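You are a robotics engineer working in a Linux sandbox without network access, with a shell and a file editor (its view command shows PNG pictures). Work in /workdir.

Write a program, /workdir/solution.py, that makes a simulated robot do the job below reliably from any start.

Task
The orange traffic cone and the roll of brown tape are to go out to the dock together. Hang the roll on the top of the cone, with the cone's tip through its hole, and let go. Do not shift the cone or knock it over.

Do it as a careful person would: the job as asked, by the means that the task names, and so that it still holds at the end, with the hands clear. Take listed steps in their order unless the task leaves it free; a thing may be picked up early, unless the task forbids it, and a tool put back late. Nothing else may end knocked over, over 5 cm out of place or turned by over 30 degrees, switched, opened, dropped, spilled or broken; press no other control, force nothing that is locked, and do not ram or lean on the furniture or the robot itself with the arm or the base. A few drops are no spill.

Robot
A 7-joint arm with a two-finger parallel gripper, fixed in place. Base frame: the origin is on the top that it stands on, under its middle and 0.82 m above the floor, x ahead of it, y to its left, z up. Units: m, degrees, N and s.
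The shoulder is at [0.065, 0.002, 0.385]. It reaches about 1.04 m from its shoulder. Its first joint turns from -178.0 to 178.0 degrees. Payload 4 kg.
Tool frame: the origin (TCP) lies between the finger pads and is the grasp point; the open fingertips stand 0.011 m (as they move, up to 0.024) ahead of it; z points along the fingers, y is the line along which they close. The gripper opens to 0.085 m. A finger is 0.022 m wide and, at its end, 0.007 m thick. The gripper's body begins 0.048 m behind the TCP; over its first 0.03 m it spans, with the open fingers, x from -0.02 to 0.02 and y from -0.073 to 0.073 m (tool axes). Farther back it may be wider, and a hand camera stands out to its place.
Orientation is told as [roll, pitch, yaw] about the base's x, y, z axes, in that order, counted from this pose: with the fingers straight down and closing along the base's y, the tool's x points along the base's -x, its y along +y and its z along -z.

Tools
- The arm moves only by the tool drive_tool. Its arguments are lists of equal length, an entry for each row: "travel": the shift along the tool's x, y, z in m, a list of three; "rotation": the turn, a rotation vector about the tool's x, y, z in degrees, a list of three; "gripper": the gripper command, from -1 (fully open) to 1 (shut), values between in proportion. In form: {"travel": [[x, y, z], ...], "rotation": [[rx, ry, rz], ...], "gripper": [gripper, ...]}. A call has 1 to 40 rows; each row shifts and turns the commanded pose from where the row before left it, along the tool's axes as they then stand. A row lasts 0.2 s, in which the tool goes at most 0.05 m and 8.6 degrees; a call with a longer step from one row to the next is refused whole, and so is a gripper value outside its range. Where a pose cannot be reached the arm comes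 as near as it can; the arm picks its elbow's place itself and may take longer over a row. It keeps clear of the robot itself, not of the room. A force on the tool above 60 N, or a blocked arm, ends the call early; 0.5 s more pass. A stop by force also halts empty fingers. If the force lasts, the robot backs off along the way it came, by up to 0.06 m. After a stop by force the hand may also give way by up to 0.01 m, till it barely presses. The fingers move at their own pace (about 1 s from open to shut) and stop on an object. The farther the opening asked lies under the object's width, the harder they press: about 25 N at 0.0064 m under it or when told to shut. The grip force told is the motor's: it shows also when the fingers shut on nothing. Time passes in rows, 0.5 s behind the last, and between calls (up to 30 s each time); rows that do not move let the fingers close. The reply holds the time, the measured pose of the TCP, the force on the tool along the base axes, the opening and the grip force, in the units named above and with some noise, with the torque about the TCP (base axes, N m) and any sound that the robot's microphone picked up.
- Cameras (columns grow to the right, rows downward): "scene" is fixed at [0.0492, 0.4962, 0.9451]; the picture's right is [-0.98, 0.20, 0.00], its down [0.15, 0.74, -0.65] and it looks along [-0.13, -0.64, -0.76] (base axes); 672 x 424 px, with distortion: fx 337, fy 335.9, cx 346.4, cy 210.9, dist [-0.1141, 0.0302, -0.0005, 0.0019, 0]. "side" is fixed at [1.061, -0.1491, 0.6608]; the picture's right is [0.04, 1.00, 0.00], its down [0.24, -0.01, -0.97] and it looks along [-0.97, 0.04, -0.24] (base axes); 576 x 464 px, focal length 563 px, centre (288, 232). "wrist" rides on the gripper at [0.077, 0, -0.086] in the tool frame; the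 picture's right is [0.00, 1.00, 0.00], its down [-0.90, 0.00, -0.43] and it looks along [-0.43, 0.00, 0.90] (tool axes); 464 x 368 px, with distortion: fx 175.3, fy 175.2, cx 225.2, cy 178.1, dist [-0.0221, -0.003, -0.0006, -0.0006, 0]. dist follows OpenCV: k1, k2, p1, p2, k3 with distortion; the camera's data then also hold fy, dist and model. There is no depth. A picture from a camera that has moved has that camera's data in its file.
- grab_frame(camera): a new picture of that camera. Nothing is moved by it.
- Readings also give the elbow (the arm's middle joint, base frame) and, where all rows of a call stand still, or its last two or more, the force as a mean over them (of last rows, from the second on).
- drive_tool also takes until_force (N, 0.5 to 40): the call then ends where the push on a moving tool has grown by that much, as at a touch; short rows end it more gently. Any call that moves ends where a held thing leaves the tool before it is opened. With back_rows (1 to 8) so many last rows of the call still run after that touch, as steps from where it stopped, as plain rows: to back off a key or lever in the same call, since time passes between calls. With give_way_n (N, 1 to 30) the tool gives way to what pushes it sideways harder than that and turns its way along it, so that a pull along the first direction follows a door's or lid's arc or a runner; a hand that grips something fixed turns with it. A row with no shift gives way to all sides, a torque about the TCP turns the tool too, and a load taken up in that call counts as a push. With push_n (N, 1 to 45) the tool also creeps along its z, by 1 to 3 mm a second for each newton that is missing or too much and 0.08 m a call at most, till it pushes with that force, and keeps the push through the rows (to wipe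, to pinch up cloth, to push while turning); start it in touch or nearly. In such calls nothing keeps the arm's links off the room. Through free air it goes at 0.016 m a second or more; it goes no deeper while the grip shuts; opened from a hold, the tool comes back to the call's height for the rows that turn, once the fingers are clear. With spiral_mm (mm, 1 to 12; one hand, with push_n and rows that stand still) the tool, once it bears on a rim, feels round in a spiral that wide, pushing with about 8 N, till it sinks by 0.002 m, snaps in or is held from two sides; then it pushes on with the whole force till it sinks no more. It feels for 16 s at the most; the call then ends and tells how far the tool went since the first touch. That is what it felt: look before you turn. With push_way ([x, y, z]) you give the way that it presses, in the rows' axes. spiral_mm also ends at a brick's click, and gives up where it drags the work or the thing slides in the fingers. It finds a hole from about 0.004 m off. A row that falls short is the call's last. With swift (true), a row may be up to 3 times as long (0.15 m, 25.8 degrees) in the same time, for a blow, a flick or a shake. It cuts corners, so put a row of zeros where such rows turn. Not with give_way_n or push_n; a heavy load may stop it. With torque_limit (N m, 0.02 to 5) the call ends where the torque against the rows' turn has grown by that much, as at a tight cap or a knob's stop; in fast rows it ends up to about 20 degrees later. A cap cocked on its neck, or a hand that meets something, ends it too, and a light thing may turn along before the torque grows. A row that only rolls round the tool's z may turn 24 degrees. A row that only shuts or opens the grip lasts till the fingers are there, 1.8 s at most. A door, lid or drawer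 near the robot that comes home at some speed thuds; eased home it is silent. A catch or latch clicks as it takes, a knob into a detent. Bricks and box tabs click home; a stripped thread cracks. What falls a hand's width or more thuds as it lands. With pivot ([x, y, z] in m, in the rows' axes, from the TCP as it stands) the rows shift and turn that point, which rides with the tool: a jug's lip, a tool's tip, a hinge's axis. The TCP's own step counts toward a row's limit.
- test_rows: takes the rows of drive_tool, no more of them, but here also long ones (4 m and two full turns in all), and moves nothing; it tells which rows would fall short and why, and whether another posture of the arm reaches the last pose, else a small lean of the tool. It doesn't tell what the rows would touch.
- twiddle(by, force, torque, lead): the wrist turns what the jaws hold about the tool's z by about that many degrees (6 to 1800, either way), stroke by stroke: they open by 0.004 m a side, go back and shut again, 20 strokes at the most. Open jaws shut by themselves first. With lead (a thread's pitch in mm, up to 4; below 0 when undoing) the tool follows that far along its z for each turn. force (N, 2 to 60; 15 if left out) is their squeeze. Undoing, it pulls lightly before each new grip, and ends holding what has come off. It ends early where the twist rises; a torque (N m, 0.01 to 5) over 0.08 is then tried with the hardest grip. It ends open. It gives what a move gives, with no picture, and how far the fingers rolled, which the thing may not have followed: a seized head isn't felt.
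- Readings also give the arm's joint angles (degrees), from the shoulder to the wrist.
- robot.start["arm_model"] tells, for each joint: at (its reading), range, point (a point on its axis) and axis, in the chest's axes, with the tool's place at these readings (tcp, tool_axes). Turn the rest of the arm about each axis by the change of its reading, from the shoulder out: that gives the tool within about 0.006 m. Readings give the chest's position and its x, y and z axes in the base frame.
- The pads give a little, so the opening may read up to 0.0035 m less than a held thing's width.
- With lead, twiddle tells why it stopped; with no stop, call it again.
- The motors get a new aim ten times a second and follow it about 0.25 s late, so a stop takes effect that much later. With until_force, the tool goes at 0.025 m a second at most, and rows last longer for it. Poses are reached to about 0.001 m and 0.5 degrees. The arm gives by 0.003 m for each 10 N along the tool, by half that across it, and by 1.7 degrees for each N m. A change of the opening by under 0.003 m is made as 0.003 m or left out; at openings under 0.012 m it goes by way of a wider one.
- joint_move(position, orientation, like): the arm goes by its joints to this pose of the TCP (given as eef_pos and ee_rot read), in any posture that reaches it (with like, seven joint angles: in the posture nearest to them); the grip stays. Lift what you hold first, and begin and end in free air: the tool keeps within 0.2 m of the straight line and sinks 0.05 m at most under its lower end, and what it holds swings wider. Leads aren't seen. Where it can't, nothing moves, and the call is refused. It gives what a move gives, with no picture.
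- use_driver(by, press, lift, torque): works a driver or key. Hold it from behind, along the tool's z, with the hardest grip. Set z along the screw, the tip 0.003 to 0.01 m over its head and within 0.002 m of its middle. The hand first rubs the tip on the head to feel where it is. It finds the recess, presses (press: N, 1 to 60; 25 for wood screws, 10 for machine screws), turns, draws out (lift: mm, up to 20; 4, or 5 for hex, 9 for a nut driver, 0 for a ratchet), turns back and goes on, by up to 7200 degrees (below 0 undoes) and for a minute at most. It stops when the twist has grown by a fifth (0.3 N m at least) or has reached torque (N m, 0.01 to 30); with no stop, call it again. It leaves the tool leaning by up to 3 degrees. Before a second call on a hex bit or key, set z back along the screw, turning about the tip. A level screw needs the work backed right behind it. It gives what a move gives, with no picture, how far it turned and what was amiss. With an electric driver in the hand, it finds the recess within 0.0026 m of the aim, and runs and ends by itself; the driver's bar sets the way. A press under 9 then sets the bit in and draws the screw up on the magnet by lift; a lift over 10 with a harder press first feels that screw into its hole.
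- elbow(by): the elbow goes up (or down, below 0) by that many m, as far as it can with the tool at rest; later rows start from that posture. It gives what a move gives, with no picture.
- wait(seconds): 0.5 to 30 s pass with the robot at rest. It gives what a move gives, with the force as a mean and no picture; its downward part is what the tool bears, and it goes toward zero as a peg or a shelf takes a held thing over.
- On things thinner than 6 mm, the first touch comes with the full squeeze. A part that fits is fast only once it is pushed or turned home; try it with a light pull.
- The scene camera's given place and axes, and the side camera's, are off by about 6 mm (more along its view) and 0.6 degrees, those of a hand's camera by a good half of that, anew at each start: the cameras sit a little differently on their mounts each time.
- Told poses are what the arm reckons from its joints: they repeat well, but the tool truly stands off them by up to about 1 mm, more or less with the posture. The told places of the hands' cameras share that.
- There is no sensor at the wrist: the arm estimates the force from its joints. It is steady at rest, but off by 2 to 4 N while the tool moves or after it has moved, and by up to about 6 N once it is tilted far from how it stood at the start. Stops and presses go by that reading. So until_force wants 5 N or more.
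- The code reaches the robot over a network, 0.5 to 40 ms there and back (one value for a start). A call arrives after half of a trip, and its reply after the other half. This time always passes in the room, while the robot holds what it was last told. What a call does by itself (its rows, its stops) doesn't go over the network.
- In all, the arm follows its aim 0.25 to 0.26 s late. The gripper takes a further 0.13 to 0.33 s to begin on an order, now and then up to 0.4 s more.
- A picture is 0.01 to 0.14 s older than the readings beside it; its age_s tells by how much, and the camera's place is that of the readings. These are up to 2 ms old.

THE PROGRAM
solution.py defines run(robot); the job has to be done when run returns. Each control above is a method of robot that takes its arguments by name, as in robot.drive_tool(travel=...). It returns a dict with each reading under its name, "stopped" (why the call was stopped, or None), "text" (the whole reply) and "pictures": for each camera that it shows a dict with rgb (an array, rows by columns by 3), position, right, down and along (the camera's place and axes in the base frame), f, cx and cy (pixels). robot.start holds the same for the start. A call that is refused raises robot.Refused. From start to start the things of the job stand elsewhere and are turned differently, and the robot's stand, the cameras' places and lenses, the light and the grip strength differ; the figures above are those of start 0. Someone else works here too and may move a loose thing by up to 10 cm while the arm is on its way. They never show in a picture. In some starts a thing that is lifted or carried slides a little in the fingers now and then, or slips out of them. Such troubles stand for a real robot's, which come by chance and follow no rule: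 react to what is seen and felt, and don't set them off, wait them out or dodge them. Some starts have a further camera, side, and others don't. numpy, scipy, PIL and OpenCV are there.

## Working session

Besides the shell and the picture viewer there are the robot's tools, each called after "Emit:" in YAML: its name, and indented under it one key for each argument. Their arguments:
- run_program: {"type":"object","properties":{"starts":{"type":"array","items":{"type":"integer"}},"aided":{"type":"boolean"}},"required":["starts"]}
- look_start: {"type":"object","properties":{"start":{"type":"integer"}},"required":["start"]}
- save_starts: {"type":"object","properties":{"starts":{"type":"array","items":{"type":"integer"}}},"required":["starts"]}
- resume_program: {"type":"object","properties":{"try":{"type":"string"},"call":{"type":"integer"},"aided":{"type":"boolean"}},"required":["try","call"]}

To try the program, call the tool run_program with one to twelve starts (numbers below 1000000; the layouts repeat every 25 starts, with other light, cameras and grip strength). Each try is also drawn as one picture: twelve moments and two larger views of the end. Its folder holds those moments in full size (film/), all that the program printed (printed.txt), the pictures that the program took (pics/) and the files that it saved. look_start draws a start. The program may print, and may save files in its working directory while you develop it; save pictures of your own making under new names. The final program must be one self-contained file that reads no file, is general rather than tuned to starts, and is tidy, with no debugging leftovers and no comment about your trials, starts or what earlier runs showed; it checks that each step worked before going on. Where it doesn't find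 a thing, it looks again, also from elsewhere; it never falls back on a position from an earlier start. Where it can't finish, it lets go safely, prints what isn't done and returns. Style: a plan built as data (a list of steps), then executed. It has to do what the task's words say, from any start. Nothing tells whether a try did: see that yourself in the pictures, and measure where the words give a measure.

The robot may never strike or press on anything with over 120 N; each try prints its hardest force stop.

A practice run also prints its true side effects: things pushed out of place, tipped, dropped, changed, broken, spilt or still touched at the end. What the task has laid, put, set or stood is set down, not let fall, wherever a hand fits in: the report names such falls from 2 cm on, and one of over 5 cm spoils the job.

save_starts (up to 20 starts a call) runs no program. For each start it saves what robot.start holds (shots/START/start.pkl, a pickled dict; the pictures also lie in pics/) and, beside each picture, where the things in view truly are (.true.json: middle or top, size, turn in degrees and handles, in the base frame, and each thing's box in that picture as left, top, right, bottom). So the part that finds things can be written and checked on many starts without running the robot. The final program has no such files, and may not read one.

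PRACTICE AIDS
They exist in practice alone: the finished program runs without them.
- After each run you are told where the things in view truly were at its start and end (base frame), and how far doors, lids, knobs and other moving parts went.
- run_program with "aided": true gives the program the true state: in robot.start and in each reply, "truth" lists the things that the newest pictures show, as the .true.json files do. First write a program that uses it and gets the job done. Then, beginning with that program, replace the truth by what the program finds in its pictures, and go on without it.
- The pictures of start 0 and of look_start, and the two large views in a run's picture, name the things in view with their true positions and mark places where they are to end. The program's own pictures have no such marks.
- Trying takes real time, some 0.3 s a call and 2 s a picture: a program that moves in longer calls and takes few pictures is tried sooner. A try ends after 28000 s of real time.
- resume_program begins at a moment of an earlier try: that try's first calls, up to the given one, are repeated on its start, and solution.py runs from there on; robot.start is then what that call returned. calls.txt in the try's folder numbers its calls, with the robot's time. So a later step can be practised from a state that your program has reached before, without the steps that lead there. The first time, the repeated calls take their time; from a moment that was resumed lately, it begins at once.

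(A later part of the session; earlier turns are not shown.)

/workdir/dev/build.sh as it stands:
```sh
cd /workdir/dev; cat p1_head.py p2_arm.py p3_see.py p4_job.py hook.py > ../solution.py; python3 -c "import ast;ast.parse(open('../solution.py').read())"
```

```bash
cd /workdir && sh dev/build.sh && wc -l dev/*.py && cat dev/p1_head.py dev/p2_arm.py
```

```text
   31 dev/col.py
   25 dev/geo.py
   50 dev/hook.py
   44 dev/kin.py
   95 dev/p1_head.py
  259 dev/p2_arm.py
  258 dev/p3_see.py
  324 dev/p4_job.py
   22 dev/prof.py
    9 dev/sheet.py
   13 dev/t_coarse.py
   23 dev/t_plan.py
   18 dev/util.py
   50 dev/x1.py
   25 dev/x2.py
   15 dev/x3.py
 1261 total
"""Hang the roll of tape on the traffic cone.

The roll is wider than the jaws, so it is pinched by its wall, with the hand
slanted along the wall. On the cone it leans a little toward the hand, which
leaves room for the inner finger until the roll is nearly seated.
"""
import cv2
import numpy as np
from scipy import ndimage
from scipy.optimize import least_squares
from scipy.spatial.transform import Rotation

UP = np.array([0.0, 0.0, 1.0])
FINGERS_DOWN = np.diag([-1.0, 1.0, -1.0])

# The two things of the job (m).
ROLL_OUTER, ROLL_INNER, ROLL_HEIGHT = 0.0555, 0.0378, 0.048
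CORE_RADIUS = 0.040           # middle of the pale card core
ROLL_WALL = ROLL_OUTER - ROLL_INNER
CONE_HEIGHT, CONE_TIP_RADIUS, CONE_TAPER = 0.46, 0.0297, 0.1065
TIP_ROUNDING = 0.009
CONE_FOOT_RADIUS, CONE_FOOT_HEIGHT = 0.17, 0.035
SEAT_HEIGHT = 0.429           # middle of the roll when it hangs on the cone

# The robot's own stand and hand (m).
PLATE_LOW, PLATE_HIGH = np.array([-0.09, -0.125, 0.07]), np.array([0.12, 0.22, 0.10])
MAST, MAST_RADIUS = np.array([-0.055, 0.17]), 0.035
MAST_HEAD, MAST_HEAD_RADIUS = np.array([-0.04, 0.17, 0.97]), 0.10
FULL_OPENING, FINGER_REACH, FINGER_HALF_WIDTH = 0.085, 0.0235, 0.011
HAND_BALLS = np.array([  # x, y, z in the tool frame, radius
    [0, 0, -0.26, 0.050], [0, 0, -0.21, 0.045], [0, 0, -0.16, 0.045], [0, 0, -0.11, 0.045],
    [0.08, 0, -0.095, 0.028], [-0.045, 0, -0.095, 0.025],
    [0.06, 0.025, -0.155, 0.028], [0.06, -0.025, -0.155, 0.028],
    [0, 0.04, -0.07, 0.027], [0, -0.04, -0.07, 0.027],
    [0, 0.032, -0.03, 0.022], [0, -0.032, -0.03, 0.022],
    [0, 0.022, 0.008, 0.015], [0, -0.022, 0.008, 0.015]])

# How the job is done.
SLANTS = (30.0, 20.0, 42.0)   # degrees from the vertical along the wall, the best first
BITE = 0.016                  # how far the fingers reach down the wall
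LEAN = 6.0                    # degrees, the cone's half angle
APPROACH_OPENING = 0.048
HOVER = 0.10
PANS = ((0.07, 0.0), (0.0, -0.07))
OFF_CENTRE = 0.0036           # of the leaning roll's middle, toward the hand
VIEW_HEIGHT, VIEW_BACK = 0.535, 0.11
ABOVE_HEIGHT, ENTERED_HEIGHT, RELEASE_HEIGHT = 0.502, 0.47, 0.444


class Setback(Exception):
    """A step did not work out; the plan goes on at the step named by `resume`."""

    def __init__(self, reason, resume=None):
        super().__init__(reason)
        self.resume = resume


# ---------------------------------------------------------------- geometry

def unit(v):
    return v / np.linalg.norm(v, axis=-1, keepdims=True)


def turn(axis, degrees):
    return Rotation.from_rotvec(np.asarray(axis, float) * degrees, degrees=True).as_matrix()


def heading(degrees):
    return np.array([np.cos(np.radians(degrees)), np.sin(np.radians(degrees)), 0.0])


def angle_between(a, b):
    return np.degrees(np.arccos(np.clip(np.sum(a * b, axis=-1), -1, 1)))


def cone_radius(z):
    return CONE_TIP_RADIUS + CONE_TAPER * (CONE_HEIGHT - z)


def tool_pose(reading):
    rotation = Rotation.from_euler("xyz", reading["ee_rot"], degrees=True).as_matrix()
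    return np.array(reading["eef_pos"], float), rotation @ FINGERS_DOWN


def wall_grasp(centre, axis, outward, side, slant):
    """Tool pose that pinches the roll's wall where `outward` points, from the end `axis`."""
    y = side * outward
    along = np.cross(axis, y)
    s, c = np.sin(np.radians(slant)), np.cos(np.radians(slant))
    rotation = np.column_stack([c * along + s * axis, y, s * along - c * axis])
    height = ROLL_HEIGHT / 2 - BITE + FINGER_REACH * c + FINGER_HALF_WIDTH * s
    shift = BITE * s / c / 2 - FINGER_REACH * s
    radius = ROLL_INNER + ROLL_WALL / 2 - 0.001
    return centre + radius * outward + height * axis + shift * along, rotation


# ---------------------------------------------------------------- the arm and its room

class Arm:
    """Kinematics for many postures (rows of joint angles in radians) at once."""

    def __init__(self, start):
        model = start["arm_model"]
        chest = np.array(start["chest axes"], float).T
        self.home = np.radians(model["at"])
        self.low, self.high = np.radians(model["range"]).T
        self.points = np.array(model["point"]) @ chest.T + start["chest position"]
        self.axes = unit(np.array(model["axis"]) @ chest.T)
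        self.skews = [np.cross(np.eye(3), axis) for axis in self.axes]
        self.tcp, self.rotation = tool_pose(start)

    def forward(self, q):
        """TCP, tool axes, joint points and joint axes."""
        q = np.atleast_2d(q)
        rotation, shift = np.tile(np.eye(3), (len(q), 1, 1)), np.zeros((len(q), 3))
        points, axes = [], []
        for point, axis, skew, change in zip(self.points, self.axes, self.skews, (q - self.home).T):
            points.append(rotation @ point + shift)
            axes.append(rotation @ axis)
            change = change[:, None, None]
            rotation = rotation @ (np.eye(3) + np.sin(change) * skew + (1 - np.cos(change)) * (skew @ skew))
            shift = points[-1] - rotation @ point
        return rotation @ self.tcp + shift, rotation @ self.rotation, np.stack(points, 1), np.stack(axes, 1)

    def inverse(self, position, rotation, seeds, rounds=30):
        """Postures near the seeds for the given poses, and which of them reach."""
        q = np.atleast_2d(seeds).copy()
        for _ in range(rounds):
            tcp, tool, points, axes = self.forward(q)
            twist = Rotation.from_matrix(rotation @ tool.transpose(0, 2, 1)).as_rotvec()
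            error = np.hstack([position - tcp, 0.3 * twist])
            jacobian = np.concatenate([np.cross(axes, tcp[:, None] - points), 0.3 * axes], 2)
            gram = jacobian.transpose(0, 2, 1) @ jacobian + 1e-4 * np.eye(6)
            step = (jacobian @ np.linalg.solve(gram, error[..., None]))[..., 0]
            step *= np.minimum(1, 0.4 / (np.abs(step).max(1, keepdims=True) + 1e-12))
            q = np.clip(q + step, self.low + 0.03, self.high - 0.03)
        return q, np.linalg.norm(error, axis=1) < 5e-4

    def seeds(self, positions, rng):
        """Random elbow-up postures that face the given places."""
        q = np.radians(rng.uniform([-60, -10, -80, 25, -70, 30, -170], [60, 70, 80, 130, 70, 110, 170],
                                   (len(positions), 7)))
        offsets = positions - self.points[0]
        q[:, 0] += np.arctan2(offsets[:, 1], offsets[:, 0])
        return np.clip(q, self.low + 0.1, self.high - 0.1)

    def slack(self, q):
        """Degrees left to the nearest joint limit, or to a straight elbow."""
        to_limit = np.degrees(np.minimum(q - self.low, self.high - q).min(-1))
        return np.minimum(to_limit, np.degrees(q[..., 3]) / 2 - 6)

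    def balls(self, q):
        """Centres and radii of balls that cover the upper arm, the forearm and the hand."""
        tcp, tool, points, _ = self.forward(q)
        share = np.linspace(0, 1, 8)[None, 1:, None]
        upper = points[:, [1]] + share * (points[:, [3]] - points[:, [1]])
        fore = points[:, [3]] + share * (points[:, [5]] - points[:, [3]])
        hand = tcp[:, None] + HAND_BALLS[:, :3] @ tool.transpose(0, 2, 1)
        radii = np.r_[np.full(7, 0.062), np.full(7, 0.056), HAND_BALLS[:, 3]]
        return np.concatenate([upper, fore, hand], 1), radii, tcp, tool


class Room:
    """What the arm has to keep clear of."""

    def __init__(self, arm):
        self.arm = arm
        self.cone = None
        self.roll = None
        self.load = None

    def gap_to_stand(self, p):
        plate = np.linalg.norm(np.maximum(np.maximum(PLATE_LOW - p, p - PLATE_HIGH), 0), axis=-1)
        mast = np.linalg.norm(p[..., :2] - MAST, axis=-1) - MAST_RADIUS
        mast = np.hypot(mast, np.maximum(p[..., 2] - MAST_HEAD[2], 0))
        head = np.linalg.norm(p - MAST_HEAD, axis=-1) - MAST_HEAD_RADIUS
        return np.minimum(plate, np.minimum(mast, head))

    def gap_to_column(self, p):
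        shoulder = self.arm.points[1]
        across = np.linalg.norm(p[..., :2] - self.arm.points[0, :2], axis=-1)
        return np.hypot(across, np.maximum(p[..., 2] - shoulder[2], 0)) - 0.065

    def gap_to_cone(self, p):
        if self.cone is None:
            from_base = np.linalg.norm(p[..., :2] - self.arm.points[0, :2], axis=-1)
            return np.hypot(np.maximum(0.17 - from_base, 0), np.maximum(p[..., 2] - CONE_HEIGHT, 0))
        across, z = np.linalg.norm(p[..., :2] - self.cone, axis=-1), p[..., 2]
        body = np.hypot(np.maximum(across - cone_radius(np.minimum(z, CONE_HEIGHT)), 0),
                        np.maximum(z - CONE_HEIGHT, 0))
        foot = np.hypot(np.maximum(across - CONE_FOOT_RADIUS, 0), np.maximum(z - CONE_FOOT_HEIGHT, 0))
        return np.minimum(body, foot)

    def gap_to_clutter(self, p):
        """Height over a funnel round the roll and the lane to it, outside which goods may stand."""
        base = self.arm.points[0, :2]
        off_lane = np.linalg.norm(p[..., :2] - base, axis=-1)
        off_roll = np.ones(p.shape[:-1])
        if self.roll is not None:
            lane = self.roll[:2] - base
            share = np.clip((p[..., :2] - base) @ lane / (lane @ lane), 0, 1)
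            off_lane = np.linalg.norm(p[..., :2] - base - share[..., None] * lane, axis=-1)
            off_roll = np.linalg.norm(p[..., :2] - self.roll[:2], axis=-1)
        height = np.interp(off_lane, [0.15, 0.40], [0.10, 0.35])
        return p[..., 2] - np.minimum(height, np.interp(off_roll, [0.11, 0.30], [-0.05, 0.40]))

    def clearance(self, q, at_cone=False, at_bench=False):
        """Least gap (m) in each posture; the fingers and the load may be let near their work."""
        centres, radii, tcp, tool = self.arm.balls(q)
        if self.load is not None and not (at_cone or at_bench):
            centres = np.concatenate([centres, (tcp + tool @ self.load[0])[:, None]], 1)
            radii = np.r_[radii, ROLL_OUTER + 0.005]
        cone = self.gap_to_cone(centres) - radii
        bench = np.minimum(self.gap_to_clutter(centres), centres[..., 2]) - radii
        if at_cone:
            cone = cone[:, :-6]
        if at_bench:
            bench = bench[:, :-4]
        stand = self.gap_to_stand(centres) - radii
        column = self.gap_to_column(centres[:, 12:]) - radii[12:]
        return np.min([cone.min(1), bench.min(1), stand.min(1) + 0.01, column.min(1)], axis=0)


class Planner:
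    """Chooses postures and joint paths that keep the arm clear."""

    def __init__(self, arm, room):
        self.arm, self.room = arm, room
        self.rng = np.random.default_rng(0)

    def choose(self, ways, now, costs=0.0, tries=16, **allowed):
        """The best of several straight tool moves, each a list of places and one orientation.

        Returns its index and the posture to begin it in, or None.
        """
        index = np.repeat(np.arange(len(ways)), tries)
        places = np.array([way[0] for way in ways])[index]
        rotations = np.array([way[1] for way in ways])[index]
        first, fine = self.arm.inverse(places[:, 0], rotations, self.arm.seeds(places[:, 0], self.rng))
        index, places, rotations, first = index[fine], places[fine], rotations[fine], first[fine]
        if not len(index):
            return None
        q, gap, slack = first, self.room.clearance(first, **allowed), self.arm.slack(first)
        for k in range(1, places.shape[1]):
            q, fine = self.arm.inverse(places[:, k], rotations, q, rounds=6)
            gap = np.minimum(gap, np.where(fine, self.room.clearance(q, **allowed), -1))
            slack = np.minimum(slack, self.arm.slack(q))
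        cost = (np.broadcast_to(costs, len(ways))[index] + 100 * np.maximum(0.06 - gap, 0)
                + 0.2 * np.maximum(15 - slack, 0) + 0.15 * np.linalg.norm(first - now, axis=1))
        cost[(gap < 0.005) | (slack < 2.5)] = np.inf
        best = np.argmin(cost)
        self.last = (gap[best], slack[best], cost[best])
        return (index[best], first[best]) if np.isfinite(cost[best]) else None

    def leg_costs(self, a, b, least_gap, most_tilt):
        """Cost of straight joint moves from postures a to postures b; infinite where not clear."""
        a, b = np.broadcast_arrays(np.atleast_2d(a), np.atleast_2d(b))
        share = np.linspace(0, 1, 25)[None, :, None]
        q = (a[:, None] + share * (b - a)[:, None]).reshape(-1, 7)
        gap = self.room.clearance(q).reshape(len(a), -1)
        tcp, tool, _, _ = self.arm.forward(q)
        steps = np.linalg.norm(np.diff(tcp.reshape(len(a), -1, 3), axis=1), axis=-1)
        cost = (steps * (1 + 150 * np.maximum(0.08 - gap[:, 1:], 0))).sum(1) + 0.15 * np.linalg.norm(b - a, axis=1)
        blocked = gap.min(1) < least_gap
        if self.room.load is not None:
            tilt = angle_between(tool @ self.room.load[1], UP).reshape(len(a), -1).max(1)
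            blocked |= tilt > most_tilt
            cost += 0.01 * tilt
        return np.where(blocked, np.inf, cost)

    def path(self, start, goal):
        """Postures that lead from start to goal, by up to two postures in between, or None."""
        ends = np.array([start, goal])
        least_gap = min(0.03, self.room.clearance(ends).min() - 0.004)
        most_tilt = 35.0
        if self.room.load is not None:
            most_tilt += angle_between(self.arm.forward(ends)[1] @ self.room.load[1], UP).max()
        best, route = self.leg_costs(start, goal, least_gap, most_tilt)[0], [goal]
        for spread in (0.2, 0.35, 0.6):
            via = start + self.rng.uniform(0, 1, (1500, 1)) * (goal - start) + self.rng.normal(0, spread, (1500, 7))
            via = np.clip(via, self.arm.low + 0.06, self.arm.high - 0.06)
            via = via[(self.room.clearance(via) > 0.04) & (via[:, 3] > 0.3)][:300]
            if not len(via):
                continue
            out = self.leg_costs(start, via, least_gap, most_tilt) + 0.1
            back = self.leg_costs(via, goal, least_gap, most_tilt)
            k = np.argmin(out + back)
            if out[k] + back[k] < best:
                best, route = out[k] + back[k], [via[k], goal]
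            i, j = (g.ravel() for g in np.meshgrid(np.argsort(out)[:25], np.argsort(back)[:25]))
            total = out[i] + self.leg_costs(via[i], via[j], least_gap, most_tilt) + back[j] + 0.1
            k = np.argmin(total)
            if total[k] < best:
                best, route = total[k], [via[i[k]], via[j[k]], goal]
            if np.isfinite(best) and spread > 0.3:
                break
        return route if np.isfinite(best) else None


class Hand:
    """Moves the tool and remembers the newest readings."""

    def __init__(self, robot, arm, planner):
        self.robot, self.arm, self.planner = robot, arm, planner
        self.reading = robot.start
        self.command = -1.0

    @property
    def pose(self):
        return tool_pose(self.reading)

    @property
    def joints(self):
        return np.radians(self.reading["joint angles"])

    @property
    def opening(self):
        return self.reading["grip_width"]

    def set_opening(self, opening):
        self.command = float(np.clip(1 - 2 * opening / FULL_OPENING, -1, 1))
        still = [[0.0, 0.0, 0.0]] * 3
        self.reading = self.robot.drive_tool(travel=still, rotation=still, gripper=[self.command] * 3)

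    def glide(self, position, rotation=None, step=0.02, **options):
        """A straight move of the TCP; returns why it was stopped, or None."""
        here, tool = self.pose
        twist = Rotation.from_matrix(tool.T @ (tool if rotation is None else rotation)).as_rotvec(degrees=True)
        shift = position - here
        rows = int(np.clip(np.ceil(max(np.linalg.norm(shift) / step, np.linalg.norm(twist) / 4)), 1, 40))
        travel = [((tool @ turn(twist, k / rows)).T @ shift / rows).tolist() for k in range(rows)]
        self.reading = self.robot.drive_tool(travel=travel, rotation=[(twist / rows).tolist()] * rows,
                                             gripper=[self.command] * rows, **options)
        return self.reading["stopped"]

    def legs(self, goal):
        """Splits a clear joint path to the goal into short moves."""
        route = self.planner.path(self.joints, goal)
        if route is None:
            raise Setback("no clear way for the arm")
        q = self.joints
        for target in route:
            tcp = self.arm.forward(np.linspace(q, target, 10))[0]
            length = np.linalg.norm(np.diff(tcp, axis=0), axis=1).sum()
            count = int(np.ceil(max(length / 0.25, np.degrees(np.abs(target - q)).max() / 60, 1)))
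            yield from np.linspace(q, target, count + 1)[1:]
            q = target

    def swing(self, q):
        tcp, tool, _, _ = self.arm.forward(q)
        angles = Rotation.from_matrix(tool[0] @ FINGERS_DOWN).as_euler("xyz", degrees=True)
        self.reading = self.robot.joint_move(position=tcp[0].tolist(), orientation=angles.tolist(),
                                             like=np.degrees(q).tolist())
```

```bash
cd /workdir && cat dev/p3_see.py
```

```text
# ---------------------------------------------------------------- seeing

def ramp(value, low, high):
    return np.clip((value - low) / (high - low), 0, 1)


def white_balanced(rgb):
    """Scales the channels so that the greyish pixels become grey."""
    rgb = rgb.astype(np.float32)
    pixels = rgb[::3, ::3].reshape(-1, 3)
    pixels = pixels[(pixels.sum(1) > 90) & (pixels.max(1) < 245)]
    gains = np.ones(3, np.float32)
    for tolerance in (0.12, 0.07, 0.05):
        shares = pixels * gains / (pixels * gains).sum(1, keepdims=True)
        greyish = shares[np.ptp(shares, axis=1) < tolerance]
        if len(greyish) > 100:
            gains *= 1 / 3 / np.median(greyish, axis=0)
    return rgb * gains


class Picture:
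    """A camera's picture with its geometry and colour maps."""

    def __init__(self, data, shift=0.0):
        self.position = np.array(data["position"], float) + shift
        self.axes = np.array([data["right"], data["down"], data["along"]], float)
        self.focal = np.array([data["f"], data.get("fy", data["f"])], float)
        self.centre = np.array([data["cx"], data["cy"]], float)
        self.dist = np.array(data.get("dist", np.zeros(5)), float)
        rgb = white_balanced(data["rgb"])
        self.grey = rgb.mean(-1)
        self.redness = rgb[..., 0] - rgb[..., 2]
        r, g, b = cv2.split(cv2.GaussianBlur(rgb, (0, 0), 1.0))
        self.warmth = (r - b) / (r + g + b + 15)
        hue = (g - b) / np.maximum(r - b, 1)
        self.warm = ramp(self.warmth, 0.06, 0.16)
        self.brown = self.warm * ramp(hue, 0.31, 0.39) * ramp(hue, 0.64, 0.53)
        self.orange = self.warm * ramp(hue, 0.10, 0.22) * ramp(hue, 0.48, 0.39)
        self.hidden = np.zeros(self.grey.shape, np.float32)

    def project(self, points):
        local = (points - self.position) @ self.axes.T
        x, y = np.moveaxis(np.clip(local[..., :2] / np.maximum(local[..., 2:], 1e-3), -2, 2), -1, 0)
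        k1, k2, p1, p2, k3 = self.dist
        rr = np.minimum(x * x + y * y, 3.5)
        scale = 1 + rr * (k1 + rr * (k2 + rr * k3))
        bent = [x * scale + 2 * p1 * x * y + p2 * (rr + 2 * x * x), y * scale + p1 * (rr + 2 * y * y) + 2 * p2 * x * y]
        return np.where(local[..., 2:] > 1e-3, np.stack(bent, -1) * self.focal + self.centre, -1e3)

    def read(self, image, points, outside=0.0):
        """The image's values where the points appear."""
        u, v = np.moveaxis(self.project(points), -1, 0)
        return ndimage.map_coordinates(image, [v, u], order=1, cval=outside)

    def hide_fingers(self, tcp, tool, opening):
        """Marks the pixels that the hand's own fingers cover."""
        tip, face = np.interp(opening, [0.02, 0.05, FULL_OPENING], [0.025, 0.022, 0.013]), opening / 2 - 0.002
        sections = [(0.013, face, face + 0.013, tip), (0.013, face, face + 0.018, tip - 0.037),
                    (0.018, face - 0.004, face + 0.036, tip - 0.05), (0.024, -0.002, 0.075, -0.075)]
        for side in (1, -1):
            for pair in zip(sections, sections[1:]):
                corners = [[sx * x, side * y, z] for x, y0, y1, z in pair for sx in (1, -1) for y in (y0, y1)]
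                pixels = self.project(tcp + np.array(corners) @ tool.T).astype(np.int32)
                cv2.fillConvexPoly(self.hidden, cv2.convexHull(pixels), 1.0)
        self.hidden = cv2.dilate(self.hidden, np.ones((7, 7)))


def cross_axes(axis):
    """Two unit vectors square to the axis (or to each of several axes) and to each other."""
    first = unit(np.cross(axis, [0.31, 0.47, 0.11]))
    return first, np.cross(axis, first)


def spokes(axis, count):
    first, second = cross_axes(axis)
    angles = np.linspace(0, 2 * np.pi, count, endpoint=False)[:, None]
    return first[..., None, :] * np.cos(angles) + second[..., None, :] * np.sin(angles)


def roll_scores(picture, centres, axis):
    """For each centre: the share of a roll's outline that is brown inside and plain outside."""
    scores = np.zeros(len(centres))
    likely = picture.read(ndimage.maximum_filter(picture.brown, 61), centres) > 0.5
    rays = centres[likely] - picture.position
    outward = spokes(unit(rays), 20)
    along = (outward @ axis)[..., None]
    rim = (centres[likely, None] + ROLL_OUTER * unit(outward - along * axis)
           + ROLL_HEIGHT / 2 * np.clip(8 * along, -1, 1) * axis)
    inside = picture.read(picture.brown, rim - 0.007 * outward)
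    outside = picture.read(picture.warm, rim + 0.009 * outward, outside=1.0)
    scores[likely] = (inside * (1 - outside)).mean(1)
    return scores


def cone_scores(picture, places):
    """For each place on the bench: how well orange and white bands and plain flanks match."""
    scores = np.zeros(len(places))
    feet = np.c_[places, np.zeros(len(places))]
    likely = np.max([picture.read(picture.orange, feet + z * UP) for z in (0.12, 0.42)], axis=0) > 0.3
    feet = feet[likely]
    toward = unit((picture.position - feet) * [1, 1, 0])
    across = np.cross(UP, toward)

    def band(image, heights, angles, extra=0.0):
        values = [picture.read(image, feet + z * UP + (cone_radius(z) + extra)
                               * (np.cos(a) * toward + np.sin(a) * across))
                  for z in heights for a in np.radians(angles)]
        return np.mean(values, axis=0)

    front, flanks = (-55, 0, 55), (-90, 90)
    orange = np.mean([band(picture.orange, heights, front)
                      for heights in ((0.07, 0.16), (0.26, 0.285), (0.36, 0.40, 0.445))], axis=0)
    white = band(picture.orange, (0.195, 0.235, 0.31, 0.33), front)
    beside = band(picture.orange, (0.10, 0.16, 0.27, 0.37, 0.44), flanks, extra=0.015)
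    scores[likely] = np.maximum(orange - white - beside, 0)
    return scores


def best_places(score, pictures, step=0.007, reach=1.05):
    """The best matching places on the bench over all pictures, as (score, place), the best first."""
    line = np.arange(-reach, reach, step)
    grid = np.stack(np.meshgrid(line, line, indexing="ij"), -1)
    total = 0.0
    for picture in pictures:
        scores = score(picture, grid.reshape(-1, 2)).reshape(grid.shape[:2]) ** 2
        total = total + 0.5 * scores + 0.5 * ndimage.maximum_filter(scores, 5)
    total = ndimage.gaussian_filter(total, 0.7) * (np.linalg.norm(grid, axis=-1) < reach)
    peaks = (total == ndimage.maximum_filter(total, 15)) & (total > 0)
    return sorted(zip(np.sqrt(total[peaks]), grid[peaks]), key=lambda peak: -peak[0])[:4]


def strongest(response, offsets, span):
    """For each profile: the offset of the response's peak within the span, and its height."""
    within = np.abs(offsets) <= span
    peak = np.argmax(response[:, within], axis=1)
    height = response[:, within].max(1)
    return offsets[within][peak], np.where((peak > 0) & (peak < within.sum() - 1), height, 0)


def image_normals(picture, points, tangents):
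    along = unit(picture.project(points + 1e-3 * tangents) - picture.project(points) + 1e-9)
    return along[:, ::-1] * [1, -1]


def fit_roll(picture, centre, axis, tilt_doubt):
    """Fits the roll to its pale core and its outline.

    Returns its centre, its axis and the share of the core that was found in place.
    """
    step, count = 0.0002, 90
    offsets = np.arange(-80, 81) * step
    axis = expected = axis * np.sign(axis @ (picture.position - centre))
    for span in (0.007, 0.004, 0.002, 0.002):
        outward = spokes(axis, count)
        wall_seen = np.sum(outward * (picture.position - centre), axis=1) > ROLL_OUTER
        core = CORE_RADIUS * outward + ROLL_HEIGHT / 2 * axis
        rim = ROLL_OUTER * outward + np.where(wall_seen, -1, 1)[:, None] * ROLL_HEIGHT / 2 * axis

        def profiles(image, ring):
            values = picture.read(image, centre + ring[:, None] + offsets[:, None] * outward[:, None])
            return ndimage.median_filter(values, (3, 1), mode="wrap")

        grey = ndimage.gaussian_filter1d(np.log(profiles(picture.grey, core) + 10), 5, axis=1)
        ridge = grey - (np.roll(grey, 20, 1) + np.roll(grey, -20, 1)) / 2
        ridge *= profiles(picture.warm, core + 0.006 * outward)
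        core_shift, core_strength = strongest(ridge, offsets, span)
        fall = -ndimage.gaussian_filter1d(profiles(picture.redness, rim), 5, axis=1, order=1)
        rim_shift, rim_strength = strongest(fall * profiles(picture.warm, rim - 0.004 * outward), offsets, span)

        model, both = np.r_[core, rim], np.r_[outward, outward]
        found = centre + model + np.r_[core_shift, rim_shift][:, None] * both
        usable = np.r_[core_strength > 0.08, rim_strength > max(0.3, 0.4 * np.percentile(rim_strength, 70))]
        usable &= picture.read(picture.hidden, found, outside=1.0) < 0.5
        if usable[:count].mean() < 0.2:
            return centre, axis, 0.0
        weights = np.r_[np.ones(count), np.where(wall_seen, 0.4, 0.8)]
        pixels, normals = picture.project(found), image_normals(picture, found, np.cross(axis, both))
        pivots = np.array(cross_axes(axis))

        def misses(change):
            moved = centre + change[:3] + Rotation.from_rotvec(change[3:] @ pivots).apply(model)
            return np.sum((picture.project(moved) - pixels) * normals, axis=1)

        def residuals(change):
            miss = misses(change)[usable]
            tilt = Rotation.from_rotvec(change[3:] @ pivots).apply(axis) - expected
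            return np.r_[weights[usable] * miss / (0.25 + miss ** 2) ** 0.25, tilt / np.radians(tilt_doubt)]

        change = least_squares(residuals, np.zeros(5), x_scale=[1e-3] * 3 + [0.02] * 2).x
        share = np.mean((usable & (np.abs(misses(change)) < 0.9))[:count])
        centre, axis = centre + change[:3], Rotation.from_rotvec(change[3:] @ pivots).apply(axis)
    return centre, axis, share


def cone_outline(picture, place, lowest):
    """Points along the outline of the cone above a height, as the picture's camera sees it."""
    bend = np.radians(np.linspace(0, 90, 10))
    heights = np.r_[lowest, CONE_HEIGHT - TIP_ROUNDING * (1 - np.sin(bend))]
    radii = np.r_[cone_radius(lowest), cone_radius(heights[1]) - TIP_ROUNDING * (1 - np.cos(bend))]
    surface = (radii[:, None, None] * spokes(UP, 120) + heights[:, None, None] * UP).reshape(-1, 3) + [*place, 0]
    local = (surface - picture.position) @ picture.axes.T
    flat = local[:, :2] / np.maximum(local[:, 2:], 1e-3)
    ring = cv2.convexHull((1e3 * flat).astype(np.float32), returnPoints=False)[:, 0]
    ring = np.r_[ring, ring[0]]
    run = np.r_[0, np.cumsum(np.linalg.norm(np.diff(flat[ring], axis=0), axis=1))]
    marks = np.linspace(0, run[-1], 140, endpoint=False)
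    points = np.stack([np.interp(marks, run, column) for column in surface[ring].T], 1)
    tangents = unit(np.roll(points, -1, 0) - np.roll(points, 1, 0))
    outward = unit(np.cross(tangents, points - picture.position))
    outward *= np.sign(np.sum(outward * (points - [*place, lowest + 0.03]), axis=1))[:, None]
    upper = points[:, 2] > lowest + 0.005
    return points[upper], tangents[upper], outward[upper]


def behind_roll(picture, points, roll):
    """Which points the roll covers in the picture."""
    centre, axis = roll
    rays = points - picture.position
    radii = []
    for face in (centre + ROLL_HEIGHT / 2 * axis, centre - ROLL_HEIGHT / 2 * axis):
        share = np.minimum((face - picture.position) @ axis / (rays @ axis), 1)
        offset = picture.position + share[:, None] * rays - face
        radii.append(np.linalg.norm(np.cross(offset, axis), axis=1))
    return (np.max(radii, axis=0) > ROLL_INNER - 0.001) & (np.min(radii, axis=0) < ROLL_OUTER + 0.002)


def fit_cone(picture, place, spans, roll=None):
    """Fits the cone's place to the outline of its top; returns it and the outline points that agree."""
    step = 0.0002
    offsets = np.arange(-110, 111) * step
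    for span in spans:
        points, tangents, outward = cone_outline(picture, place, 0.355)
        across = points[:, None] + offsets[:, None] * outward[:, None]
        fall = -ndimage.gaussian_filter1d(picture.read(picture.redness, across), 5, axis=1, order=1)
        fall *= picture.read(picture.orange, across - 0.003 * outward[:, None])
        shift, strength = strongest(fall, offsets, span)
        found = points + shift[:, None] * outward
        usable = (strength > max(0.8, 0.3 * strength.max()))
        usable &= picture.read(picture.hidden, found, outside=1.0) < 0.5
        if roll is not None:
            usable &= ~behind_roll(picture, found, roll)
        if usable.sum() < 10:
            return place, 0
        points, outward, shift = points[usable], outward[usable], shift[usable]

        def misses(change):
            return (outward[:, :2] @ change[:2] + change[2]) - 1e3 * shift

        def residuals(change):
            miss = misses(change)
            return np.r_[miss / (0.25 + miss ** 2) ** 0.25, change[:2] / 10, change[2] / 0.25]

        change = least_squares(residuals, np.zeros(3)).x
        place = place + 1e-3 * change[:2]
    fit_cone.last = change[2], np.median(np.abs(misses(change)))
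    return place, int(np.sum(np.abs(misses(change)) < 1.0))
```

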